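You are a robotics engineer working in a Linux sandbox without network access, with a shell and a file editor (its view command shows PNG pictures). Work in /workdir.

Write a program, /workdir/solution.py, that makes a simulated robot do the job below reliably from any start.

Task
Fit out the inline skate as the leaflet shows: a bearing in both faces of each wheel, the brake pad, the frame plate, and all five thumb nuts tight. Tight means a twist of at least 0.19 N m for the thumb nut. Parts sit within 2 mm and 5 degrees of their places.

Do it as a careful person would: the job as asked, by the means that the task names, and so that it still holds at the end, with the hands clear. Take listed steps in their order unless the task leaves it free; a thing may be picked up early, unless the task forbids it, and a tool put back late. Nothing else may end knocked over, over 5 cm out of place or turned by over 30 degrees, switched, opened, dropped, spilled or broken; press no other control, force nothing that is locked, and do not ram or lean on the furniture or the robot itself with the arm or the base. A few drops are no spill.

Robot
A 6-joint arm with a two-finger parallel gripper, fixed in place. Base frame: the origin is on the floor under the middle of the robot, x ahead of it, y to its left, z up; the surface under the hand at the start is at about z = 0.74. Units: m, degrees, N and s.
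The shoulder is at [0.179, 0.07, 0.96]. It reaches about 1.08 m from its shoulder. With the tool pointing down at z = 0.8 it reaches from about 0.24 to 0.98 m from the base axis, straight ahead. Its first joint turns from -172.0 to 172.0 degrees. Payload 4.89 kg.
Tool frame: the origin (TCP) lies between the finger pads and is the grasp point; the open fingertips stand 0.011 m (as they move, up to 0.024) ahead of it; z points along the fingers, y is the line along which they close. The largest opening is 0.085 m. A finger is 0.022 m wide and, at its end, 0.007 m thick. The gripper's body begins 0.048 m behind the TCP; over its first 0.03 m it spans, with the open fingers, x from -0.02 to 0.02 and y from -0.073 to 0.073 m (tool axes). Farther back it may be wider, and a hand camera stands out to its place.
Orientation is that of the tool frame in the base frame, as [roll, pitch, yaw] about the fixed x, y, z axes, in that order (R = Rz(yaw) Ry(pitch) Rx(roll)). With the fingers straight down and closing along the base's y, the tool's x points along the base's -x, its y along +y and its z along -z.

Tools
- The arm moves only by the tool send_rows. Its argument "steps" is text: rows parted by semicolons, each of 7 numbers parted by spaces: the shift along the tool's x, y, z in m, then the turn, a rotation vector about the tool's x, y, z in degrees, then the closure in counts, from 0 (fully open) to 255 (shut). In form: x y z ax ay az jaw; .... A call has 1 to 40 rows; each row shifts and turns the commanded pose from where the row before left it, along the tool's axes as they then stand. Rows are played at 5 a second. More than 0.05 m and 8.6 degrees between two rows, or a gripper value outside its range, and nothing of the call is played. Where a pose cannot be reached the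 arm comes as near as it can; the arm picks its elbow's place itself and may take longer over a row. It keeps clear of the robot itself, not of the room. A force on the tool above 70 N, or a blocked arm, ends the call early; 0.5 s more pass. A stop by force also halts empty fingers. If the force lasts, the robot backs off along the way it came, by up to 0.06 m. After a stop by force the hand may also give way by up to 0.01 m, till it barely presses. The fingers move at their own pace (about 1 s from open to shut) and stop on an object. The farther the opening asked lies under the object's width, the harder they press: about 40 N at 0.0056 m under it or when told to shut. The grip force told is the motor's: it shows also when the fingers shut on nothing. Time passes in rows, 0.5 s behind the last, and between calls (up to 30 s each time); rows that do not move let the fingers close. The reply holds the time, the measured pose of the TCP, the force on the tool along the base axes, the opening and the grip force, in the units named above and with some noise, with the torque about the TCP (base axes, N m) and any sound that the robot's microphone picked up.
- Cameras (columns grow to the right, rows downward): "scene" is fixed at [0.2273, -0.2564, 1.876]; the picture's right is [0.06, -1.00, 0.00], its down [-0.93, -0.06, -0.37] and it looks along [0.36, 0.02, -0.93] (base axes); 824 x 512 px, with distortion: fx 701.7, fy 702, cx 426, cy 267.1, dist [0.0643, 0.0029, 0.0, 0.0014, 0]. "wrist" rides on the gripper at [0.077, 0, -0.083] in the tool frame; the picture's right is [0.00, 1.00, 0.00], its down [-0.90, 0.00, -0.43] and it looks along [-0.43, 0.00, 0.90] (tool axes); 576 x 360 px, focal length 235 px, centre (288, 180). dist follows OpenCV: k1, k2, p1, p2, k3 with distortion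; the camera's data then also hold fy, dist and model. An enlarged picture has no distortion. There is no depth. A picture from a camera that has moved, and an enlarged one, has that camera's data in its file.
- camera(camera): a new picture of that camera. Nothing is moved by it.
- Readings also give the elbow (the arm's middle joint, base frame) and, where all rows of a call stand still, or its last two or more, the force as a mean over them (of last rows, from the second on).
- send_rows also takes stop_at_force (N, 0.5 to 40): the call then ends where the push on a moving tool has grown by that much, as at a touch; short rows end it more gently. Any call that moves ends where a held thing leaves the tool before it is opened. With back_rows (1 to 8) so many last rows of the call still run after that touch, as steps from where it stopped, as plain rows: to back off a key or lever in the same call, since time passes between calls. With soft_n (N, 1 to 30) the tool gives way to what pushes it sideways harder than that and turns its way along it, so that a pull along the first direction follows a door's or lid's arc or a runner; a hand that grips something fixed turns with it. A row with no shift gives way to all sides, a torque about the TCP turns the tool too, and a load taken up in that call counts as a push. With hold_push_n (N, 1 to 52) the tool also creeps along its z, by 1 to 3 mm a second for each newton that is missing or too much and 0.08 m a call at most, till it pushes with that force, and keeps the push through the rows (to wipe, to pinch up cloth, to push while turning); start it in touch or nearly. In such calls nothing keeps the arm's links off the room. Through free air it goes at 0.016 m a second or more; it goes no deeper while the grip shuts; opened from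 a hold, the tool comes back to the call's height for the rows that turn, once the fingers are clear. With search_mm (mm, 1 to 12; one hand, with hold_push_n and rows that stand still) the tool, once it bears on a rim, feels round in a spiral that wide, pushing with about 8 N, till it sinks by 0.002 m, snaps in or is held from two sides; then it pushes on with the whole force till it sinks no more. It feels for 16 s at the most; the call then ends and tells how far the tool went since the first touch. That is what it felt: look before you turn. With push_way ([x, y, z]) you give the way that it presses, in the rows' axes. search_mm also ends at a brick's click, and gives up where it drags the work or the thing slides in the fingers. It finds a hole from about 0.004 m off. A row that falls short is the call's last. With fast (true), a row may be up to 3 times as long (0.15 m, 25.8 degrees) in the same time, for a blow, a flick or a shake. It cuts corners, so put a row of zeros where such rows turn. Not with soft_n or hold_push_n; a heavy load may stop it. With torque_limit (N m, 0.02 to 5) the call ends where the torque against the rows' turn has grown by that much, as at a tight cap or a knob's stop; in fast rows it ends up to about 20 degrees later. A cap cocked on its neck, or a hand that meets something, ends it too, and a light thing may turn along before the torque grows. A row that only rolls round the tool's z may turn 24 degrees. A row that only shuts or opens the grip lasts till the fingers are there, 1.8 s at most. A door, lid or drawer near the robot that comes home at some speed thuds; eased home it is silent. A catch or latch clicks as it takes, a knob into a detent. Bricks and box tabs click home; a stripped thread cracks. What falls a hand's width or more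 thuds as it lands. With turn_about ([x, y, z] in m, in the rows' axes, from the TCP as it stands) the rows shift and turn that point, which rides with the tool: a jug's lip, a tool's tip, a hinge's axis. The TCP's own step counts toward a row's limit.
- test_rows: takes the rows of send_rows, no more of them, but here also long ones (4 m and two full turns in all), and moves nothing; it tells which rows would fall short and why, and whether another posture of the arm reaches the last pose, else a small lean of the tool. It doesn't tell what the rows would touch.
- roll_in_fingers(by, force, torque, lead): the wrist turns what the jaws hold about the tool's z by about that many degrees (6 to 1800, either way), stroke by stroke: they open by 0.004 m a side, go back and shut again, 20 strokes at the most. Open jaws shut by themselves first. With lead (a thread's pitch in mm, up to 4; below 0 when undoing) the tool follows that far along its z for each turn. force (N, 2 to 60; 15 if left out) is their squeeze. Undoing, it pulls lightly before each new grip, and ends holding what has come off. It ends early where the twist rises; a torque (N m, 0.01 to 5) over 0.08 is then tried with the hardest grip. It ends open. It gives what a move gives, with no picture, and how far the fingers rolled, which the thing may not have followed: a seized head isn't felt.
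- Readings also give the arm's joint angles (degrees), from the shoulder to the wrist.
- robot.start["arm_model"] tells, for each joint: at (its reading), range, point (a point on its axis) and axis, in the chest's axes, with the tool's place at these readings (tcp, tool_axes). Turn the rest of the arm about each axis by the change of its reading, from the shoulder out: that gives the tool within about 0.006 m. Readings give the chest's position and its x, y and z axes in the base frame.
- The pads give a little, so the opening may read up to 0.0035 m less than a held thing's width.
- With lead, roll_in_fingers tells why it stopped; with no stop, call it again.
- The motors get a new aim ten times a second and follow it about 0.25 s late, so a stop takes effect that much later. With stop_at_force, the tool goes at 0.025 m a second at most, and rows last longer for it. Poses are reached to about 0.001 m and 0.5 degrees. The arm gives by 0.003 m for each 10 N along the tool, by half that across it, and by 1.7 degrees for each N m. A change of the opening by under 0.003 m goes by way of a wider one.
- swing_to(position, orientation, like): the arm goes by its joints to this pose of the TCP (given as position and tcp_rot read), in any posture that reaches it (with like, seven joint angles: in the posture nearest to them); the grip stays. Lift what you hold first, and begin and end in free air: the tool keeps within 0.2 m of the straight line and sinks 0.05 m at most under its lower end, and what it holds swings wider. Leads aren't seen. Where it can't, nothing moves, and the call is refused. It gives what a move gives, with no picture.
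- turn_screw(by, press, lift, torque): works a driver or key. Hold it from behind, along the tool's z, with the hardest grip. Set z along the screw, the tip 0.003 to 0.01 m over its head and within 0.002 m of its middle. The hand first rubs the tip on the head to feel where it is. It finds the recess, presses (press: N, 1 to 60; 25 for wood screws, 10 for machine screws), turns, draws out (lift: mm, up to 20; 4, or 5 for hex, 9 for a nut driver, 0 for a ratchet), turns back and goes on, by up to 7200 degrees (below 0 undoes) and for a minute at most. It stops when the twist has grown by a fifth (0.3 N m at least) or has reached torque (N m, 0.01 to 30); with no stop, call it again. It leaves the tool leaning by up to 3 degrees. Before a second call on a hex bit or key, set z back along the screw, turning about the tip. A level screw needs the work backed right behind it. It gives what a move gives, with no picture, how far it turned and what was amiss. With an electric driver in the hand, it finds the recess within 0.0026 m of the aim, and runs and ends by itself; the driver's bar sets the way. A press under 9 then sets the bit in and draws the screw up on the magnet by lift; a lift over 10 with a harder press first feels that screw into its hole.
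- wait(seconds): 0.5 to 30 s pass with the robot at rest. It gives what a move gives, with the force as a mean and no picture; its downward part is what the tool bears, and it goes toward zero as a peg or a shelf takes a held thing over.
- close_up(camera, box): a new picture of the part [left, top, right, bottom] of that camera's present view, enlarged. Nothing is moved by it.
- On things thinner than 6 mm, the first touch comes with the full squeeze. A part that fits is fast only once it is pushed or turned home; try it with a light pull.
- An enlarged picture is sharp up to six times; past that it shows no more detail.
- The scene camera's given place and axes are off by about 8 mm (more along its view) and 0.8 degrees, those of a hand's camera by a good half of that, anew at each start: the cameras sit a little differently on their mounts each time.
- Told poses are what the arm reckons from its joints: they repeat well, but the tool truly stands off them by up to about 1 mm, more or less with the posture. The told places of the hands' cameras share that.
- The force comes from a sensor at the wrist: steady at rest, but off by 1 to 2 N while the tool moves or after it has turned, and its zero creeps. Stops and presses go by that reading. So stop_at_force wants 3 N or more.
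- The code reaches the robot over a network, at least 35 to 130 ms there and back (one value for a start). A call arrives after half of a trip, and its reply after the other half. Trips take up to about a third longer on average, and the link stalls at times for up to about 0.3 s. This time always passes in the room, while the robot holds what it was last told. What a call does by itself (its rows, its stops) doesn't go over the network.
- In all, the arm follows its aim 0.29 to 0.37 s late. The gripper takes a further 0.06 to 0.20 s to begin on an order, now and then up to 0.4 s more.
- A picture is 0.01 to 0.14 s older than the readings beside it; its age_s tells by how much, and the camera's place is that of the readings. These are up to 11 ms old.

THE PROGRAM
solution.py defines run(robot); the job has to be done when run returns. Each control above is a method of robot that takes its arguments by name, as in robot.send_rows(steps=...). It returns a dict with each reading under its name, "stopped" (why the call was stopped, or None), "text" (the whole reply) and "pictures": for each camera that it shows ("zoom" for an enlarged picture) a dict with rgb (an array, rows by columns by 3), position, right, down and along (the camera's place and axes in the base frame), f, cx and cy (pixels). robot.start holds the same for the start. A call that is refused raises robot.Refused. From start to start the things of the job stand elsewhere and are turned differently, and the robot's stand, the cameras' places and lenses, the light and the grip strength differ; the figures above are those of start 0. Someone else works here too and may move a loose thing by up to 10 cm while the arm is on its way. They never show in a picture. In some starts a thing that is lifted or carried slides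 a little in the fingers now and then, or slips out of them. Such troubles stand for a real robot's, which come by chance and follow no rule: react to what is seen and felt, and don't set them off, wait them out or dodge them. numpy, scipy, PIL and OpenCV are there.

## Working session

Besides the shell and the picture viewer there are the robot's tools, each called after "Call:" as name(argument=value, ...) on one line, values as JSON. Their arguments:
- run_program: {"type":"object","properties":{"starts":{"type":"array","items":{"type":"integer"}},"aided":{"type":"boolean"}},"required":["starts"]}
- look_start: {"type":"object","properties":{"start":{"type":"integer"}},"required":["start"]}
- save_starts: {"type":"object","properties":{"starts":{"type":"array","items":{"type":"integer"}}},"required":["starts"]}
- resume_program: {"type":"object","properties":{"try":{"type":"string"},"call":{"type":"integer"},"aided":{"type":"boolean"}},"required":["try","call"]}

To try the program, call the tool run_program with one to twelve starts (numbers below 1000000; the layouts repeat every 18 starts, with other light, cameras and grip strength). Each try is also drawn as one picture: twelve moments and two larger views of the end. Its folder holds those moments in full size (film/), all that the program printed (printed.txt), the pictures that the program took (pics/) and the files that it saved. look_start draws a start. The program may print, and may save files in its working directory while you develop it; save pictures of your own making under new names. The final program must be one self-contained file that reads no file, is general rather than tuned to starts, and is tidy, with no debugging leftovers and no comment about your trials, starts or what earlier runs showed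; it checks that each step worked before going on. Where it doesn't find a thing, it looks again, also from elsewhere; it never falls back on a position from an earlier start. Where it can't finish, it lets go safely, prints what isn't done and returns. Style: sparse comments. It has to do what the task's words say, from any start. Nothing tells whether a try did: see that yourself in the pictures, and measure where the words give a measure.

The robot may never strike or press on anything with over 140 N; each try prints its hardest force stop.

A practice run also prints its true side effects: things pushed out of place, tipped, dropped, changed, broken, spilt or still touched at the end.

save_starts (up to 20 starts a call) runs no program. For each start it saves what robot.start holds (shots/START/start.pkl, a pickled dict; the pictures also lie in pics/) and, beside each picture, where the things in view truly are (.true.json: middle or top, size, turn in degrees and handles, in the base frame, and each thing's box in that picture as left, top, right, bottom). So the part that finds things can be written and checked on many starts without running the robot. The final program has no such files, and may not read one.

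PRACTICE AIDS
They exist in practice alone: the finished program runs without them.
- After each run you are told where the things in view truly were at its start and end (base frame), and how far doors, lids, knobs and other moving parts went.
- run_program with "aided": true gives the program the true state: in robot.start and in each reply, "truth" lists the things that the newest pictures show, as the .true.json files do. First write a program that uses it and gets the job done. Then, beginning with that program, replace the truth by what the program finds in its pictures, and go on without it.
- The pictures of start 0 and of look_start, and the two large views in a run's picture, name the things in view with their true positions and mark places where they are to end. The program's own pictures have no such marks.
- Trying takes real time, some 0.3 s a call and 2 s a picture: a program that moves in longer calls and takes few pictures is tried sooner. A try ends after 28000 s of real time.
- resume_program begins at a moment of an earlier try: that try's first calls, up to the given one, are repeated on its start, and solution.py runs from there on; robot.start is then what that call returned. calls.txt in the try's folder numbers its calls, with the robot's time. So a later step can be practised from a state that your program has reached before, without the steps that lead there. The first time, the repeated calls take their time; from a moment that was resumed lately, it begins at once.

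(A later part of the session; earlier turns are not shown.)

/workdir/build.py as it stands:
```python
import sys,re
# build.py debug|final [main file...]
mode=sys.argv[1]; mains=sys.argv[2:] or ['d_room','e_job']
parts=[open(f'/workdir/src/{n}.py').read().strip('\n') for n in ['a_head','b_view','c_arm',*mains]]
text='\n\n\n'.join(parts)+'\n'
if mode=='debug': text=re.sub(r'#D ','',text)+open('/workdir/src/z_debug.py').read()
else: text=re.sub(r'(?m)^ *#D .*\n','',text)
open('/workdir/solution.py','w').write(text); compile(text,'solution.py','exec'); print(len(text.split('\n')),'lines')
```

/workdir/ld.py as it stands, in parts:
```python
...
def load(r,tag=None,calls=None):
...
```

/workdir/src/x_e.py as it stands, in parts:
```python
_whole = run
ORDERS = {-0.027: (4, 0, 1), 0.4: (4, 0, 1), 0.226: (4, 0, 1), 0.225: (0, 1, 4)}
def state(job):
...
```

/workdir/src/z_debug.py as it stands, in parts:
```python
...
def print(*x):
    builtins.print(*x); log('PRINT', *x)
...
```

```bash
cd /workdir && python3 - <<'E'
import pickle
for s in (314,202,265,284,309,239):
    d=pickle.load(open(f'shots/{s}/start.pkl','rb'))
    print(s, s%18, d['pictures']['scene']['position'])
E
cat src/d_room.py
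```

```text
314 8 [-0.0268  0.8645  1.6192]
202 4 [ 0.3997 -0.1144  1.8908]
265 13 [ 0.2255 -0.6702  1.6665]
284 14 [ 0.2245 -0.2343  1.8909]
309 3 [-0.0852  0.6102  1.1123]
239 5 [ 0.3792 -0.3346  1.9113]
class Room:
    """What stands fixed round the skate, and the poses and ways that keep clear of it."""

    def __init__(self, skate):
        self.skate = skate
        self.bare, self.elbow_room = np.zeros((0, 3)), np.zeros(0)
        self.solids = [(*low, *high, 0) for low, high in FIXTURES]     # boxes, widened in plan by a radius
        for stud in STUDS:
            self.add_round(stud, STUD_RADIUS, STUD_TIP)
        self.place_leaflet(-0.42, 0.1)

    def add_round(self, centre, radius, top):
        self.solids.append((*centre, *at_height(centre, top), radius))

    def add_plate(self):
        corner = np.array([PLATE_LENGTH / 2, PLATE_WIDTH / 2, 0])
        self.solids.append((*([0, PLATE_MIDDLE, 0] - corner), *([0, PLATE_MIDDLE, PLATE_TOP] + corner), 0))

    def place_leaflet(self, left, right):
        self.leaflet = left, right
        self.leaflet_slices = [(left, LEAFLET_FOOT + LEAFLET_SLOPE * z, z, right, 0.9, z + 0.011, 0)
                               for z in np.arange(0, LEAFLET_HEIGHT, 0.011)]

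    @property
    def table(self):
        return self.skate.origin[2]

    @property
    def facing(self):
        return self.skate.yaw + 90

    def table_colour(self, view):
        points = grid(self.skate.origin, 0.6, 0.01)
        open_table = self.on_table(points) & (self.distance(points.reshape(-1, 3)).reshape(points.shape[:2]) > 0.03)
        rgb = view.sample(points)[open_table]
        shade = np.nan_to_num(rgb.mean(1))
        return np.median(rgb[shade > 0.5 * np.percentile(shade[shade > 0], 75)], 0)

    def measure_leaflet(self, view):
        """Finds the white leaflet's side edges against the blue partition."""
        x, z = np.meshgrid(np.arange(-0.5, 0.2, 2 * MM), np.linspace(0.17, 0.25, 9))
        rgb = view.sample(self.skate.to_base(np.stack([x, LEAFLET_FOOT + LEAFLET_SLOPE * z, z], -1)))
        warmth = np.nan_to_num(np.median(rgb[..., 0] / (rgb[..., 2] + 1), 0))
        white = warmth > np.mean(np.percentile(warmth, [15, 70]))
        left = x[0, np.convolve(white, np.ones(round(LEAFLET_WIDTH / (2 * MM))), "valid").argmax()]
        self.place_leaflet(left - 4 * MM, left + LEAFLET_WIDTH + 4 * MM)
        #D log("leaflet", self.leaflet, white.sum() * 2, np.percentile(warmth, [15, 70]))

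    def measure_bare_table(self, views):
        """Notes where within easy reach there is room to put something down."""
        step = 0.01
        points = grid(self.skate.origin, 0.6, step)
        rgb = np.array([view.sample(points) for view in views])
        shade = rgb.mean(-1)
        bare = (~warm(rgb) & (shade > 0.5 * np.nanmedian(shade))).sum(0) > 0.5 * np.isfinite(shade).sum(0)
        bare &= self.on_table(points) & (self.distance(points.reshape(-1, 3)).reshape(bare.shape) > 0.01)
        handy = bare & (flat_distance(points, FIRST_AXIS) < 0.87)
        self.bare, self.elbow_room = points[handy], ndimage.distance_transform_edt(bare)[handy] * step

    def on_table(self, points):
        local = self.skate.to_local(points)[..., :2]
        return ((local > TABLE_CORNERS[0]) & (local < TABLE_CORNERS[1])).all(-1)

    def may_be_loose(self, view, spot):
        """False for what is seen off the table, printed on the leaflet or sitting on a stud."""
        view, (x, y, z) = view.within(self.skate), self.skate.to_local(spot)
        sight = view.origin + np.linspace(0, 1, 200)[:, None] * ([x, y, z] - view.origin)
        behind = sight[sight[:, 1] > LEAFLET_FOOT + LEAFLET_SLOPE * sight[:, 2] - 0.01]
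        printed = len(behind) and self.leaflet[0] - 0.01 < behind[0, 0] < self.leaflet[1] + 0.01
        over_frame = sight[(sight[:, 2] > FRAME_TOP) & (sight[:, 2] < STUD_TIP + 0.01)]
        on_stud = (flat_distance(over_frame[:, None], STUDS) < 0.012).any()
        return self.on_table(spot) and not printed and not on_stud

    def distance(self, points):
        solids = np.array(self.solids + self.leaflet_slices)
        local = self.skate.to_local(points)[:, None]
        outside = np.maximum(solids[:, :3] - local, local - solids[:, 3:6])
        beside = np.linalg.norm(np.maximum(outside[..., :2], 0), axis=-1) + np.minimum(outside[..., :2].max(-1), 0)
        gaps = np.stack([beside - solids[:, 6], outside[..., 2]], -1)
        return (np.linalg.norm(np.maximum(gaps, 0), axis=-1) + np.minimum(gaps.max(-1), 0)).min(1)

    def clearance(self, pose, hand):
        """Least gap between the room and the arm, the hand or its load."""
        body = body_balls(pose)
        balls = np.r_[hand.balls(pose), body]
        return min((self.distance(balls[:, :3]) - balls[:, 3]).min(),
                   (body[:, 2] - body[:, 3]).min() - self.table - WHEEL.height)

    def clutter_gap(self, pose, hand, clutter):
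        """Least gap to `clutter`, which marks in plan where things as tall as a wheel lie."""
        if not len(clutter):
            return np.inf
        balls = hand.balls(pose)
        above = np.maximum(balls[:, 2] - self.table - WHEEL.height, 0)
        return (np.hypot(flat_distance(balls[:, None, :3], clutter).min(1), above) - balls[:, 3]).min()

    def best(self, options, pose_of, cost_of, hand, clutter=(), enough=0.012):
        """The option whose pose is reached with ease and leaves most room; costs count as lost room."""
        choice, worth = None, -np.inf
        for cost, option in sorted(((cost_of(*option), option) for option in options), key=lambda entry: entry[0]):
            if enough - cost <= worth:
                break
            pose = pose_of(*option)
            span = stretch(pose)
            if span > FULL_STRETCH or abs(wrist_roll(pose)) > 165:
                continue
            clear = self.clearance(pose, hand)
            room = min(clear, self.clutter_gap(pose, hand, clutter), enough)
            value = room - cost - 1.5 * max(span - EASY_STRETCH, 0)
            if clear > -2.5 * MM and value > worth:
                choice, worth = option, value
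        if choice is None:
            #D log("NOTE out of reach")
            raise OutOfReach("it is out of reach")
        #D log("   best", np.array([o for o in choice if np.ndim(o) == 0]), "worth %.1f clear %.1f stretch %.3f roll %.0f" % (worth / MM, min(self.clearance(pose_of(*choice), hand), self.clutter_gap(pose_of(*choice), hand, clutter)) / MM, stretch(pose_of(*choice)), wrist_roll(pose_of(*choice))))
        return choice

    def vantage(self, target, height, yaw, least_slant=6):
        """A pose that looks at `target` as steeply as reach and room allow."""
        def pose_of(swing, slant, rise):
            return viewpoint(target, yaw + swing, height + rise, slant, max(slant - 12, 0))

        def cost_of(swing, slant, rise):
            return (0.2 * slant + 0.03 * abs(swing)) * MM + 0.08 * rise

        options = [(swing, slant, rise) for swing in range(-60, 61, 20) for slant in range(least_slant, 55, 4)
                   for rise in (0, 0.05, 0.12)]
        return pose_of(*self.best(options, pose_of, cost_of, Hand(MAX_OPENING), enough=0.025))

    def in_clear(self, pose):
        """The pose, raised and drawn to the front as far as is needed to keep clear."""
        while self.clearance(within_reach(pose), Hand(0.06)) < 0.02 and pose.origin[2] < self.table + 0.5:
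            pose = pose.shifted(0.01 * (UP - self.skate.axes[:, 1]))
        return within_reach(pose)

    def raised(self, pose, hand, height):
        balls = hand.balls(pose)
        return within_reach(pose.shifted(max(self.table + height - (balls[:, 2] - balls[:, 3]).min(), 0) * UP))

    def in_lane(self, pose, hand):
        """The pose, drawn to the strip of table in front of the skate."""
        balls = hand.balls(pose)
        low = balls[balls[:, 2] < balls[:, 2].min() + 0.03]
        farthest = (self.skate.to_local(low[:, :3])[:, 1] + low[:, 3]).max()
        beyond = min(farthest, self.skate.to_local(pose.origin)[1] + 0.03)
        return within_reach(pose.shifted(-max(beyond - LANE_EDGE, 0) * self.skate.axes[:, 1]))

    def route(self, start, goal, hand):
        """Poses that lead to `goal`, and the least gap on the way.

        Loads go low along the table's front, where a part that slips out falls least and is easy to get.
        """
        ends = [(end.origin, self.clearance(end, hand)) for end in (start, goal)]
        tried = []
        for route in self.routes(start, goal, hand):
            poses = [pose for a, b in zip([start] + route, route) for pose in poses_between(a, b, 0.015)]
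            if max(map(stretch, poses)) > max(stretch(start), stretch(goal), EASY_STRETCH + 5 * MM) + MM:
                route = poses = [*map(within_reach, poses), goal]
            gaps = np.array([self.clearance(pose, hand) for pose in poses])
            wanted = [min(0.014, *(gap + 0.2 * np.linalg.norm(pose.origin - end) for end, gap in ends))
                      for pose in poses]
            tried.append(((wanted - gaps).max(), route, gaps.min()))
            if tried[-1][0] < 2 * MM:
                break
        #D len(tried) > 1 and log("   route", len(tried), "short %.1f gap %.1f" % (min(t[0] for t in tried) / MM, min(tried, key=lambda t: t[0])[2] / MM), "load" if hand.load is not None else "")
        return min(tried, key=lambda entry: entry[0])[1:]

    def routes(self, start, goal, hand):
        empty = hand.load is None
        if empty:
            yield [goal]
        for retreat in (0, 0.07, 0.14):
            leave, arrive = (within_reach(end.shifted(-retreat * (end.tilt < 170) * end.axes[:, 2]))
                             for end in (start, goal))
            for height in CARRY_HEIGHTS:
                first, last = self.raised(leave, hand, height), self.raised(arrive, hand, height)
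                near = flat_distance(first.origin, last.origin) < 0.2 and abs(first.origin[2] - last.origin[2]) < 0.03
                if empty or near:
                    yield [leave, first, last, arrive, goal]
                into, before = self.in_lane(first, hand), self.in_lane(last, hand)
                below = self.raised(Frame(at_height(before.origin, self.table), before.axes), hand, height)
                yield [leave, first, into, before if empty else below, before, last, arrive, goal]
```

```bash
cd /workdir && sed -i 's/0.225: (0, 1, 4)/-0.085: (0, 1, 4)/' src/x_e.py && python3 build.py debug d_room e_job x_e && grep -n "^ORDERS" solution.py
```

```text
1838 lines
1765:ORDERS = {-0.027: (4, 0, 1), 0.4: (4, 0, 1), 0.226: (4, 0, 1), -0.085: (0, 1, 4)}
```

Call:
run_program(starts=[314,202,265,309], aided=true)

```text
start 314: the program ran to its end; ended at 246 s after 148 calls; force stops 0; side effects: none; picture: runs/043_start314/film.png
truly, at the start (base frame, m): ball bearing middle [0.569, 0.132, 0.76], turned -89.0 degrees; ball bearing middle [0.57, 0.076, 0.76], turned -89.0 degrees; ball bearing middle [0.625, 0.133, 0.76], turned -89.0 degrees; ball bearing middle [0.626, 0.077, 0.76], turned -89.0 degrees; ball bearing middle [0.681, 0.133, 0.76], turned -89.0 degrees; ball bearing middle [0.682, 0.077, 0.76], turned -89.0 degrees; ball bearing middle [0.737, 0.134, 0.76], turned -89.0 degrees; ball bearing middle [0.738, 0.078, 0.76], turned -89.0 degrees; skate wheel middle [0.604, 0.254, 0.751], turned 152.0 degrees; skate wheel middle [0.495, 0.336, 0.751], turned -147.0 degrees; skate wheel middle [0.798, 0.306, 0.751], turned 96.0 degrees; skate wheel middle [0.706, 0.252, 0.751], turned -71.0 degrees; brake pad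 middle [0.771, -0.587, 0.751], turned 134.0 degrees; outer frame plate middle [0.7, -0.421, 0.755], turned -12.0 degrees; thumb nut middle [0.506, -0.426, 0.747], turned -180.0 degrees; thumb nut middle [0.515, -0.472, 0.747], turned 63.0 degrees
truly, at the end (base frame, m): ball bearing middle [0.541, 0.136, 0.751], turned -72.0 degrees; ball bearing middle [0.6, -0.037, 0.79], turned -78.0 degrees; ball bearing middle [0.618, 0.137, 0.76], turned -90.0 degrees; ball bearing middle [0.618, 0.081, 0.76], turned -90.0 degrees; ball bearing middle [0.674, 0.138, 0.76], turned -90.0 degrees; ball bearing middle [0.674, 0.082, 0.76], turned -90.0 degrees; ball bearing middle [0.73, 0.138, 0.76], turned -90.0 degrees; ball bearing middle [0.73, 0.082, 0.76], turned -90.0 degrees; skate wheel middle [0.604, 0.254, 0.751], turned 152.0 degrees; skate wheel middle [0.495, 0.336, 0.751], turned -147.0 degrees; skate wheel middle [0.798, 0.306, 0.751], turned 96.0 degrees; skate wheel middle [0.706, 0.252, 0.751], turned -71.0 degrees; brake pad middle [0.771, -0.587, 0.751], turned 134.0 degrees; outer frame plate middle [0.7, -0.421, 0.755], turned -12.0 degrees; thumb nut middle [0.506, -0.426, 0.747], turned -180.0 degrees; thumb nut middle [0.515, -0.472, 0.747], turned 63.0 degrees
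Stopped: the bearing could not be gripped.
Not done: lower bearing 2, lower bearing 3, lower bearing 4, wheel 1, wheel 2, wheel 3, wheel 4, upper bearing 1, upper bearing 2, upper bearing 3, upper bearing 4, brake pad, frame plate, thumb nut 5, thumb nut 1, thumb nut 2, all nuts tight.

start 202: the program ran to its end; ended at 1707 s after 877 calls; force stops 0; side effects: none; picture: runs/043_start202/film.png
truly, at the start (base frame, m): ball bearing middle [0.618, 0.166, 0.76], turned -92.0 degrees; ball bearing middle [0.617, 0.11, 0.76], turned -92.0 degrees; ball bearing middle [0.674, 0.164, 0.76], turned -92.0 degrees; ball bearing middle [0.673, 0.108, 0.76], turned -92.0 degrees; ball bearing middle [0.73, 0.163, 0.76], turned -92.0 degrees; ball bearing middle [0.729, 0.107, 0.76], turned -92.0 degrees; ball bearing middle [0.786, 0.161, 0.76], turned -92.0 degrees; ball bearing middle [0.785, 0.105, 0.76], turned -92.0 degrees; skate wheel middle [0.587, 0.258, 0.751], turned 174.0 degrees; skate wheel middle [0.868, 0.371, 0.751], turned 119.0 degrees; skate wheel middle [0.71, 0.263, 0.751], turned -133.0 degrees; skate wheel middle [0.744, 0.393, 0.751], turned -153.0 degrees; brake pad middle [0.604, -0.191, 0.751], turned -49.0 degrees; outer frame plate middle [0.741, -0.344, 0.755], turned -3.0 degrees; thumb nut middle [0.803, -0.513, 0.747], turned 132.0 degrees; thumb nut middle [0.652, -0.43, 0.747], turned -3.0 degrees
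truly, at the end (base frame, m): skate wheel middle [0.7, 0.013, 0.798], turned -155.0 degrees; skate wheel middle [0.7, -0.173, 0.798], turned 118.0 degrees; skate wheel middle [0.7, -0.048, 0.798], turned -132.0 degrees; skate wheel middle [0.7, -0.111, 0.798], turned -154.0 degrees; brake pad middle [0.708, -0.23, 0.798], turned -43.0 degrees; outer frame plate middle [0.711, -0.108, 0.812], turned -90.0 degrees; thumb nut middle [0.7, -0.049, 0.823], turned 133.0 degrees; thumb nut middle [0.7, 0.013, 0.823], turned 156.0 degrees; thumb nut middle [0.923, -0.351, 0.747], turned -72.0 degrees; thumb nut middle [0.708, -0.23, 0.822], turned 169.0 degrees; thumb nut middle [0.962, -0.253, 0.747], turned 0.0 degrees; bearing board middle [0.702, 0.136, 0.751], turned -92.0 degrees; frame rest middle [0.741, -0.344, 0.746], turned -3.0 degrees; leaflet middle [0.991, 0.009, 0.873], turned -90.0 degrees
The skate is fitted out; the nuts bore 0.41, 0.31, 0.52 N m.

start 265: the program ran to its end; ended at 1974 s after 1068 calls; force stops 0; side effects: none; picture: runs/043_start265/film.png
truly, at the start (base frame, m): ball bearing middle [0.541, 0.141, 0.76], turned -91.0 degrees; ball bearing middle [0.54, 0.085, 0.76], turned -91.0 degrees; ball bearing middle [0.597, 0.14, 0.76], turned -91.0 degrees; ball bearing middle [0.596, 0.084, 0.76], turned -91.0 degrees; ball bearing middle [0.653, 0.14, 0.76], turned -91.0 degrees; ball bearing middle [0.652, 0.084, 0.76], turned -91.0 degrees; ball bearing middle [0.709, 0.139, 0.76], turned -91.0 degrees; ball bearing middle [0.708, 0.083, 0.76], turned -91.0 degrees; skate wheel middle [0.591, 0.237, 0.751], turned -148.0 degrees; skate wheel middle [0.513, -0.015, 0.751], turned -91.0 degrees; skate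 wheel middle [0.583, 0.34, 0.751], turned 31.0 degrees; skate wheel middle [0.734, 0.224, 0.751], turned -170.0 degrees; brake pad middle [0.657, -0.599, 0.751], turned 175.0 degrees; outer frame plate middle [0.675, -0.416, 0.755], turned -3.0 degrees; thumb nut middle [0.489, -0.582, 0.747], turned -47.0 degrees; thumb nut middle [0.871, -0.251, 0.747], turned 47.0 degrees
truly, at the end (base frame, m): skate wheel middle [0.6, -0.099, 0.798], turned -149.0 degrees; skate wheel middle [0.6, -0.037, 0.798], turned -92.0 degrees; skate wheel middle [0.6, -0.16, 0.798], turned 30.0 degrees; skate wheel middle [0.6, -0.223, 0.798], turned -170.0 degrees; brake pad middle [0.608, -0.28, 0.798], turned 175.0 degrees; outer frame plate middle [0.611, -0.158, 0.812], turned -90.0 degrees; thumb nut middle [0.489, -0.582, 0.747], turned -47.0 degrees; thumb nut middle [0.871, -0.251, 0.747], turned 47.0 degrees; thumb nut middle [0.608, -0.28, 0.822], turned 53.0 degrees; thumb nut middle [0.6, -0.099, 0.823], turned 54.0 degrees; thumb nut middle [0.6, -0.037, 0.822], turned -109.0 degrees; bearing board middle [0.624, 0.112, 0.751], turned -91.0 degrees; frame rest middle [0.675, -0.416, 0.746], turned -3.0 degrees
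The skate is fitted out; the nuts bore 0.26, 0.22, 0.28 N m.

start 309: the program ran to its end; ended at 2360 s after 1488 calls; force stops 0; side effects: none; picture: runs/043_start309/film.png
truly, at the start (base frame, m): ball bearing middle [0.516, 0.133, 0.76], turned -90.0 degrees; ball bearing middle [0.516, 0.077, 0.76], turned -90.0 degrees; ball bearing middle [0.572, 0.133, 0.76], turned -90.0 degrees; ball bearing middle [0.572, 0.077, 0.76], turned -90.0 degrees; ball bearing middle [0.628, 0.133, 0.76], turned -90.0 degrees; ball bearing middle [0.628, 0.077, 0.76], turned -90.0 degrees; ball bearing middle [0.684, 0.133, 0.76], turned -90.0 degrees; ball bearing middle [0.684, 0.077, 0.76], turned -90.0 degrees; skate wheel middle [0.566, 0.307, 0.751], turned 16.0 degrees; skate wheel middle [0.431, 0.032, 0.751], turned 126.0 degrees; skate wheel middle [0.653, 0.217, 0.751], turned -14.0 degrees; skate wheel middle [0.816, 0.235, 0.751], turned -98.0 degrees; brake pad middle [0.455, -0.226, 0.751], turned -2.0 degrees; outer frame plate middle [0.6, -0.405, 0.755], turned 0.0 degrees; thumb nut middle [0.669, -0.608, 0.747], turned 49.0 degrees; thumb nut middle [0.484, -0.326, 0.747], turned 109.0 degrees
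truly, at the end (base frame, m): skate wheel middle [0.551, -0.099, 0.798], turned 15.0 degrees; skate wheel middle [0.55, -0.037, 0.798], turned 161.0 degrees; skate wheel middle [0.55, -0.161, 0.798], turned 25.0 degrees; skate wheel middle [0.55, -0.223, 0.798], turned -119.0 degrees; brake pad middle [0.558, -0.28, 0.798], turned 5.0 degrees; outer frame plate middle [0.56, -0.158, 0.813], turned -90.0 degrees; thumb nut middle [0.669, -0.608, 0.747], turned 49.0 degrees; thumb nut middle [0.55, -0.037, 0.823], turned -40.0 degrees; thumb nut middle [0.536, -0.543, 0.747], turned -36.0 degrees; thumb nut middle [0.558, -0.28, 0.822], turned 80.0 degrees; thumb nut middle [0.55, -0.099, 0.823], turned -134.0 degrees; frame rest middle [0.6, -0.405, 0.746], turned 0.0 degrees; bearing board middle [0.6, 0.105, 0.751], turned -90.0 degrees; leaflet middle [0.843, -0.038, 0.873], turned -89.0 degrees
The skate is fitted out; the nuts bore 0.25, 0.24, 0.24 N m.
```

```bash
cd /workdir && cat lg.sh sm.sh sh.py && sed -n '/===== lower bearing 1/,$p' runs/043_start314/log.txt | cut -c1-230
```

```text
#!/bin/bash
# lg.sh RUN [from-regex] : condensed log
sed -E 's/np\.float64\(([-0-9.e]*[0-9])\)/\1/g; s/([0-9]\.[0-9]{3})[0-9]+/\1/g; s/array\(//g; s/\]\)/]/g; s/  +/ /g' runs/$1/log.txt
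#!/bin/bash
# sm.sh RUN : notable events
./lg.sh $1 | awk '
/^=====/ {cur=$0; shown=0; next}
function show(s){ if(!shown){print cur; shown=1}; print substr(s,1,210) }
/SLIPPED|strays|None|set down|PRINT|Traceback|Error|left the tool|passed its limit|blocked|turn over|drag|NOTE|TWIST|solid/ {show($0); next}
/^(table|mount|skate|loose|bare|leaflet)/ {if ($1!="loose" && $1!="leaflet") print substr($0,1,150); next}
/ best / { for(i=1;i<=NF;i++) if($i=="clear" && $(i+1)<8) show($0); next}
/on stud / { for(i=1;i<=NF;i++) if($i=="depth" && ($(i+1)<2.8 || $(i-1)!=0 || $(i-2)!=0)) show($0); next}
/plate on studs/ {show($0); next}
/feel top/ { r=$NF; if((r>1.0 && r<6.5) || r<-0.8 || r>9) show($0); next}
'
# sh.py COLS WIDTH RUN TAGREGEX [first last]
from ld import *
a=sys.argv
V=[v for r in a[3].split(',') for v in load(r,a[4],(int(a[5]),int(a[6])) if len(a)>5 else None)]
print(len(V)); show(V,int(a[1]),int(a[2]))
===== lower bearing 1 43 75.7
   best [0 6 0] worth 23.8 clear 63.6 stretch 0.491 roll 13
       44 81.4 w79 travel/locate/pick/fit 12  [624.2  82.8 901.9] yaw 8 lag 1.7 F [0.1, -0.3, -0.3] op 0.038 0.1 
   measure bearing (array([571.03,  76.16, 764.51]), np.float64(0.9987), np.float64(0.049), np.float64(16.69722309300039))
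   best [0.04 0.  ] worth 12.0 clear 40.1 stretch 0.405 roll 6
       47 83.8 w83 travel/pick/fit 6  [570.9  77.  818.6] yaw 0 lag 1.1 F [0.5, 0.0, 0.1] op 0.038 0.1 
   measure bearing (array([570.81,  76.21, 764.51]), np.float64(1.0017), np.float64(0.044), np.float64(17.250393282109144))
   at hover bearing [571.03  76.16 757.51] [-0.22  0.05  0.  ]
       49 85.5 w84 grasp/pick/fit 4  [569.9  76.4 810.8] yaw 0 lag 0.4 F [0.1, -0.4, -0.1] op 0.038 0.1 
       50 88.0 w86 grasp/pick/fit 8 {'stop_at_force': 6} [570.2  76.5 783.1] yaw 0 lag 0.6 F [0.1, -0.1, 0.4] op 0.038 0.0 
       51 89.8 w88 grip/grasp/pick/fit 3  [570.3  76.5 783.2] yaw 0 lag 0.9 F [0.0, -0.4, 0.7] op 0.022 11.2 
   held [ 0.22  0.   25.14] tilt 0
       52 92.0 w89 grasp/pick/fit 7  [570.   76.2 807.3] yaw 0 lag 0.9 F [0.0, -0.1, -1.3] op 0.022 11.1 
       53 96.0 w92 travel/slide_on/fit 16  [600.8 -37.3 865.5] yaw 0 lag 1.3 F [-0.4, 0.0, -0.3] op 0.022 11.3 
   in hand bearing (array([0.19, 0.11, 0.  ]), array([-0.27,  0.09,  0.69]), np.float64(0.021), np.float64(0.079))
       55 97.8 w94 settle_at/slide_on/fit 4  [601.1 -36.  856.5] yaw 0 lag 0.9 F [-0.1, -0.4, -0.3] op 0.022 11.3 
       56 99.3 w95 settle_at/slide_on/fit 4  [600.9 -37.2 856.4] yaw 0 lag 1.2 F [-0.1, 0.0, 0.0] op 0.022 11.5 
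       57 100.9 w96 settle_at/slide_on/fit 4  [600.3 -36.4 856.4] yaw 0 lag 0.9 F [0.0, -0.2, -0.3] op 0.022 11.1 
       58 102.6 w98 settle_at/slide_on/fit 4  [601.  -35.9 857.6] yaw 0 lag 1.6 F [0.0, 0.1, -0.5] op 0.022 11.6 
       59 105.0 w101 slide_on/fit 8 {'stop_at_force': 5} [600.8 -36.5 846.1] yaw 0 lag 1.0 F [-2.9, 1.6, 1.6] op 0.022 11.2 
       60 107.0 w103 slide_on/fit 11 {'stop_at_force': 5} [600.8 -36.4 832.6] yaw 0 lag 16.8 F [-0.2, 0.7, -0.7] op 0.022 10.3 ['stopped in row 7: force; ']
   on stud lower bearing 1 0 0 depth 21.1 [ 0.08 -0.06 66.4 ]
       61 108.6 w104 grip/let_go/slide_on/fit 3  [601.5 -37.4 832.8] yaw 0 lag 1.2 F [-0.8, 0.0, -0.7] op 0.03 0.1 
       62 110.8 w106 back_off/let_go/slide_on/fit 7  [600.8 -36.6 878.2] yaw 0 lag 0.7 F [0.0, -0.1, -0.7] op 0.03 0.1 
       63 112.4 w107 feel_top/press_home/fit 4  [601.1 -36.6 879.8] yaw 0 lag 1.0 F [-0.5, 0.3, -0.5] op 0.012 0.1 
       64 116.2 w109 feel_top/press_home/fit 15 {'stop_at_force': 6} [601.  -36.5 822.9] yaw 0 lag 1.0 F [0.1, -0.4, 1.1] op 0.012 0.1 
       65 118.2 w111 feel_top/press_home/fit 7 {'stop_at_force': 6} [601.1 -36.5 818.3] yaw 0 lag 5.2 F [0.2, 0.4, 0.0] op 0.012 0.0 ['stopped in row 7: force; ']
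   feel top [-121.5    0.     0. ] rise 0.0
       66 120.6 w113 feel_top/press_home/fit 8  [599.8 -36.8 879.8] yaw 0 lag 0.9 F [-0.1, 0.4, -1.4] op 0.012 0.0 
===== lower bearing 2 66 120.6
   best [0 6 0] worth 23.8 clear 112.1 stretch 0.501 roll 13
       67 123.0 w114 travel/locate/pick/fit 8  [622.1 144.2 902.3] yaw 14 lag 1.1 F [0.7, 0.1, -0.8] op 0.038 0.0 
   measure bearing (array([569.98, 132.17, 764.51]), np.float64(0.9989), np.float64(0.046), np.float64(16.739622937418062))
   best [0.04 0.  ] worth 12.0 clear 55.2 stretch 0.415 roll -0
       70 125.7 w118 travel/pick/fit 6  [568.9 132.8 818.8] yaw 0 lag 1.2 F [0.5, 0.7, -0.8] op 0.038 0.0 
   measure bearing (array([569.72, 132.  , 764.51]), np.float64(1.0012), np.float64(0.04), np.float64(17.179937050550166))
   at hover bearing [569.98 132.17 757.51] [-0.26 -0.17  0.  ]
       72 127.4 w119 grasp/pick/fit 4  [569.4 132.3 810.8] yaw -0 lag 0.8 F [0.5, 0.6, -0.4] op 0.038 0.0 
       73 129.8 w121 grasp/pick/fit 8 {'stop_at_force': 6} [569.8 132.2 782.4] yaw 0 lag 1.2 F [-0.1, -0.6, -0.1] op 0.038 0.1 
       74 131.6 w123 grip/grasp/pick/fit 3  [569.7 132.2 782.4] yaw 0 lag 1.1 F [-0.3, -0.6, 0.5] op 0.022 9.0 
   held [ 0.7   0.   24.34] tilt 0
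       75 133.8 w124 grasp/pick/fit 7  [569.3 132.1 807.5] yaw 0 lag 0.8 F [-0.1, -0.5, -1.0] op 0.022 9.2 
       76 136.3 w126 travel/slide_on/fit 20  [543.6   6.6 810.1] yaw 0 lag 132.0 F [-0.2, -1.1, -0.9] op 0.019 0.1 ['stopped in row 10: the held thing left the tool; the commanded pose is now the measured one']
SLIPPED
       77 138.1 w127 back_off/fit 5  [543.    9.3 840.2] yaw 0 lag 3.0 F [-0.3, -0.3, -0.8] op 0.019 0.1 
   best [0 6 0] worth 23.8 clear 131.3 stretch 0.486 roll 14
       78 140.3 w129 travel/look_for_stray/fit 7  [586.5  10.  978.8] yaw 1 lag 0.6 F [-0.3, -0.6, -0.9] op 0.085 0.0 
strays bearing [array([-283.79,  -53.48,   24.  ]), array([ 4.83, 76.42, 24.  ]), array([59.91, 69.77, 24.  ]), array([82.49, 65.9 , 24.  ])]
   best [0 6 0] worth 23.8 clear 111.9 stretch 0.479 roll 13
       80 143.0 w131 travel/locate/pick/fit 7  [598.4 139.  901.8] yaw 14 lag 1.4 F [-0.1, -0.5, 0.0] op 0.038 0.2 
   measure bearing (array([548.83, 129.9 , 759.51]), np.float64(0.9823), np.float64(0.045), np.float64(7.749463041797412))
   best [0.04 0.  ] worth 12.0 clear 54.7 stretch 0.394 roll -0
       83 145.5 w134 travel/pick/fit 6  [548.5 130.7 818.3] yaw 0 lag 1.0 F [0.2, -0.2, -0.2] op 0.038 0.0 
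   measure bearing (array([547.08, 129.8 , 759.51]), np.float64(0.9758), np.float64(0.049), np.float64(8.212652371838772))
   at hover bearing [548.83 129.9  752.51] [-1.75 -0.09  0.  ]
       85 147.2 w135 grasp/pick/fit 4  [545.9 129.4 805.3] yaw 0 lag 1.3 F [-0.2, -0.6, -0.4] op 0.038 0.2 
       86 149.4 w137 grasp/pick/fit 7 {'stop_at_force': 6} [546.8 130.  777.9] yaw 0 lag 0.6 F [0.0, 0.0, 0.5] op 0.038 0.1 
       87 151.0 w138 grip/grasp/pick/fit 3  [546.8 130.  778.1] yaw 0 lag 0.7 F [0.2, -0.2, 1.6] op 0.019 0.7 
NOTE not caught 0.686 0.019
       88 152.8 w139 grip/let_go/grasp/pick/fit 3  [546.8 130.  778.2] yaw 0 lag 0.7 F [0.2, -0.2, 0.6] op 0.038 0.0 
       89 154.7 w140 back_off/let_go/grasp/pick/fit 6  [546.5 130.1 818.3] yaw 0 lag 0.7 F [0.0, 0.1, -0.8] op 0.038 0.0 
   best [0 6 0] worth 23.8 clear 113.7 stretch 0.479 roll 13
       90 156.8 w142 travel/locate/pick/fit 6  [600.3 144.1 897. ] yaw 15 lag 0.9 F [0.3, 0.1, -0.2] op 0.038 0.0 
   measure bearing (array([548.98, 129.98, 759.51]), np.float64(0.9822), np.float64(0.051), np.float64(7.81399590386377))
   best [0.04 0.  ] worth 12.0 clear 54.7 stretch 0.394 roll -0
       93 159.2 w145 travel/pick/fit 6  [548.1 130.5 818. ] yaw 0 lag 0.7 F [-0.1, 0.2, 0.7] op 0.038 0.0 
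   measure bearing (array([547.33, 130.27, 759.51]), np.float64(0.977), np.float64(0.055), np.float64(8.389886264222582))
   at hover bearing [548.98 129.98 752.51] [-1.65  0.3   0.  ]
       95 160.9 w146 grasp/pick/fit 4  [546.1 130.6 806.4] yaw 0 lag 1.0 F [0.2, 0.2, 0.5] op 0.038 0.1 
       96 163.3 w147 grasp/pick/fit 8 {'stop_at_force': 6} [547.3 130.9 777.4] yaw 0 lag 1.0 F [0.0, 0.0, 0.0] op 0.038 0.1 
       97 165.1 w149 grip/grasp/pick/fit 3  [547.2 130.9 777.7] yaw 0 lag 0.9 F [0.2, 0.0, 1.5] op 0.02 1.3 
NOTE not caught 0.874 0.02
       98 166.9 w151 grip/let_go/grasp/pick/fit 3  [547.3 130.9 776.9] yaw 0 lag 1.3 F [-0.4, -0.3, 0.0] op 0.038 0.1 
       99 168.9 w152 back_off/let_go/grasp/pick/fit 6  [547.4 130.7 816.9] yaw 0 lag 1.4 F [-0.2, 0.1, -0.5] op 0.038 0.1 
   best [0 6 0] worth 23.8 clear 113.7 stretch 0.479 roll 13
       100 170.9 w153 travel/locate/pick/fit 6  [600.7 143.6 897.6] yaw 15 lag 0.9 F [-0.1, 0.7, -0.2] op 0.038 0.0 
   measure bearing (array([549.19, 130.77, 759.51]), np.float64(0.9817), np.float64(0.051), np.float64(7.6637595182983205))
   best [0.04 0.  ] worth 12.0 clear 54.7 stretch 0.394 roll -0
       103 173.5 w156 travel/pick/fit 6  [548.1 130.9 818.1] yaw 0 lag 0.8 F [-0.2, 0.0, 0.7] op 0.038 0.0 
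   measure bearing (array([547.37, 131.13, 759.51]), np.float64(0.9759), np.float64(0.055), np.float64(8.215638025004864))
   at hover bearing [549.19 130.77 752.51] [-1.83  0.37  0.  ]
       105 175.2 w158 grasp/pick/fit 4  [546.5 131.2 806.1] yaw 0 lag 0.8 F [-0.5, 0.0, 0.6] op 0.038 0.1 
       106 177.6 w159 grasp/pick/fit 8 {'stop_at_force': 6} [546.5 131.  778.2] yaw 0 lag 0.9 F [0.0, 0.2, -0.4] op 0.038 0.1 
       107 179.4 w161 grip/grasp/pick/fit 3  [546.5 131.  778.4] yaw 0 lag 1.1 F [0.1, -0.1, 0.7] op 0.019 0.4 
NOTE not caught 1.054 0.019
       108 181.4 w162 grip/let_go/grasp/pick/fit 3  [546.9 131.  777.3] yaw 0 lag 1.0 F [-0.5, -0.2, -0.3] op 0.038 0.0 
       109 183.4 w164 back_off/let_go/grasp/pick/fit 6  [546.8 131.1 818.1] yaw 0 lag 0.8 F [-0.2, 0.5, -1.1] op 0.038 0.1 
   best [0 6 0] worth 23.8 clear 114.4 stretch 0.480 roll 13
       110 185.4 w166 travel/locate/pick/fit 6  [600.4 145.3 897.3] yaw 15 lag 0.7 F [0.1, 0.1, -0.6] op 0.038 0.1 
   measure bearing (array([548.97, 131.05, 759.51]), np.float64(0.9836), np.float64(0.047), np.float64(8.143860761449446))
   best [60.04  0.  ] worth 12.0 clear 54.7 stretch 0.394 roll 60
       113 188.7 w169 travel/pick/fit 9  [548.7 130.9 818. ] yaw 60 lag 1.0 F [1.3, 0.7, 0.6] op 0.038 0.1 
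   measure bearing (array([548.  , 129.72, 759.51]), np.float64(0.9754), np.float64(0.04), np.float64(8.150559668635651))
   at hover bearing [548.97 131.05 752.51] [-0.97 -1.34  0.  ]
       115 190.5 w171 grasp/pick/fit 4  [546.4 130.6 805.6] yaw 60 lag 1.4 F [1.7, 0.2, 0.4] op 0.038 0.1 
       116 192.9 w175 grasp/pick/fit 7 {'stop_at_force': 6} [547.7 129.6 779.8] yaw 60 lag 2.2 F [-1.2, 0.1, 0.9] op 0.038 0.0 ['stopped in row 7: force; ']
       117 194.7 w181 grip/grasp/pick/fit 3  [548.1 129.5 781.2] yaw 60 lag 1.6 F [0.0, -0.2, 2.6] op 0.019 0.9 
NOTE not caught 3.752 0.019
       118 196.5 w185 grip/let_go/grasp/pick/fit 3  [547.2 130.5 779.8] yaw 60 lag 1.4 F [-0.4, 0.1, -0.4] op 0.038 0.1 
       119 198.5 w186 back_off/let_go/grasp/pick/fit 6  [547.2 129.8 819.4] yaw 60 lag 1.1 F [-0.8, 0.5, -0.8] op 0.038 0.1 
   best [0 6 0] worth 23.8 clear 114.8 stretch 0.480 roll 13
       120 201.1 w187 travel/locate/pick/fit 9  [600.3 144.8 898.2] yaw 15 lag 1.1 F [-1.6, -0.5, -0.9] op 0.038 0.1 
   measure bearing (array([542.22, 136.13, 759.51]), np.float64(0.9836), np.float64(0.049), np.float64(8.10928341599049))
   best [-59.96   0.  ] worth 12.0 clear 54.7 stretch 0.389 roll -61
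       123 204.8 w191 travel/pick/fit 12  [541.5 137.5 817.8] yaw -60 lag 1.2 F [-2.5, -1.0, -1.2] op 0.038 0.1 
   measure bearing (array([541.1 , 137.76, 759.51]), np.float64(0.9753), np.float64(0.043), np.float64(8.139489300345758))
   at hover bearing [542.22 136.13 752.51] [-1.12  1.64  0.  ]
       125 206.6 w193 grasp/pick/fit 4  [540.2 137.7 805.8] yaw -60 lag 0.5 F [-2.9, -1.0, -1.3] op 0.038 0.0 
       126 208.9 w195 grasp/pick/fit 8 {'stop_at_force': 6} [540.4 137.6 784.6] yaw -60 lag 7.0 F [-0.6, -0.1, 1.6] op 0.038 0.2 ['stopped in row 8: force; ']
NOTE not caught 7.027 0.038
       127 210.3 w199 grip/let_go/grasp/pick/fit 3  [540.4 137.6 784.6] yaw -60 lag 0.1 F [0.0, -0.4, 0.4] op 0.038 0.1 
       128 212.3 w201 back_off/let_go/grasp/pick/fit 6  [540.6 137.9 824.6] yaw -60 lag 0.6 F [-0.1, 0.5, -1.0] op 0.038 0.0 
   best [0 6 0] worth 23.8 clear 121.5 stretch 0.475 roll 13
       129 215.7 w203 travel/locate/pick/fit 13  [593.5 150.3 897.7] yaw 16 lag 1.0 F [1.4, 0.6, 0.1] op 0.038 0.0 
   measure bearing (array([541.97, 135.98, 759.51]), np.float64(0.9842), np.float64(0.04), np.float64(8.28047905658184))
   best [90.04  0.  ] worth 12.0 clear 54.7 stretch 0.388 roll 89
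       132 219.7 w207 travel/pick/fit 12  [541.  136.  817.7] yaw 90 lag 0.6 F [3.7, 1.5, 1.5] op 0.038 0.0 
   measure bearing (array([541.72, 134.34, 759.51]), np.float64(0.9766), np.float64(0.041), np.float64(8.342081976331656))
   at hover bearing [541.97 135.98 752.51] [-0.25 -1.63  0.  ]
       134 221.6 w209 grasp/pick/fit 4  [541.  134.5 805.5] yaw 90 lag 0.8 F [3.1, 1.9, 2.2] op 0.038 0.1 
       135 223.7 w212 grasp/pick/fit 7 {'stop_at_force': 6} [541.1 135.  784.8] yaw 90 lag 7.3 F [-0.7, -0.4, 1.1] op 0.038 0.1 ['stopped in row 7: force; ']
NOTE not caught 7.33 0.038
       136 225.1 w215 grip/let_go/grasp/pick/fit 3  [541.3 135.  784.9] yaw 90 lag 0.4 F [0.2, -0.4, 0.2] op 0.038 0.0 
       137 227.1 w217 back_off/let_go/grasp/pick/fit 6  [540.7 134.7 824.3] yaw 90 lag 0.9 F [-0.1, -0.2, -1.2] op 0.038 0.1 
   best [0 6 0] worth 23.8 clear 121.5 stretch 0.475 roll 13
       138 230.3 w219 travel/locate/pick/fit 12  [593.2 150.7 898.2] yaw 16 lag 0.8 F [-1.3, -0.7, -2.1] op 0.038 0.1 
   measure bearing (array([541.96, 136.2 , 759.51]), np.float64(0.9852), np.float64(0.052), np.float64(8.500610975035784))
   best [0.04 0.  ] worth 12.0 clear 54.7 stretch 0.388 roll -1
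       141 232.9 w223 travel/pick/fit 6  [541.7 136.4 817.5] yaw -0 lag 0.8 F [-1.5, -0.9, -1.1] op 0.038 0.0 
   measure bearing (array([540.19, 136.27, 759.51]), np.float64(0.9747), np.float64(0.047), np.float64(8.042614199760692))
   at hover bearing [541.96 136.2  752.51] [-1.78  0.07  0.  ]
       143 234.6 w225 grasp/pick/fit 4  [538.6 137.2 806.4] yaw -0 lag 1.4 F [-1.9, -1.0, -1.4] op 0.038 0.1 
       144 237.0 w226 grasp/pick/fit 8 {'stop_at_force': 6} [539.6 136.2 777.2] yaw 0 lag 1.3 F [0.3, 0.3, 0.5] op 0.038 0.1 
       145 238.8 w228 grip/grasp/pick/fit 3  [539.7 136.4 778.1] yaw 0 lag 1.1 F [-0.2, -0.2, 2.5] op 0.02 2.2 
NOTE not caught 1.129 0.02
       146 240.6 w230 grip/let_go/grasp/pick/fit 3  [539.8 136.4 777. ] yaw 0 lag 1.4 F [-0.3, 0.1, -0.3] op 0.038 0.0 
       147 242.6 w231 back_off/let_go/grasp/pick/fit 6  [539.8 136.4 817.1] yaw 0 lag 1.3 F [0.3, 0.0, -0.8] op 0.038 0.0 
PRINT Stopped: the bearing could not be gripped.
       148 245.6 w234 travel/withdraw 11  [ 519.8 -159.1 1019.7] yaw -0 lag 2.3 F [-0.1, 0.7, -0.5] op 0.038 0.0 
PRINT Not done: lower bearing 2, lower bearing 3, lower bearing 4, wheel 1, wheel 2, wheel 3, wheel 4, upper bearing 1, upper bearing 2, upper bearing 3, upper bearing 4, brake pad, frame plate, thumb nut 5, thumb nut 1, thumb nut
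```

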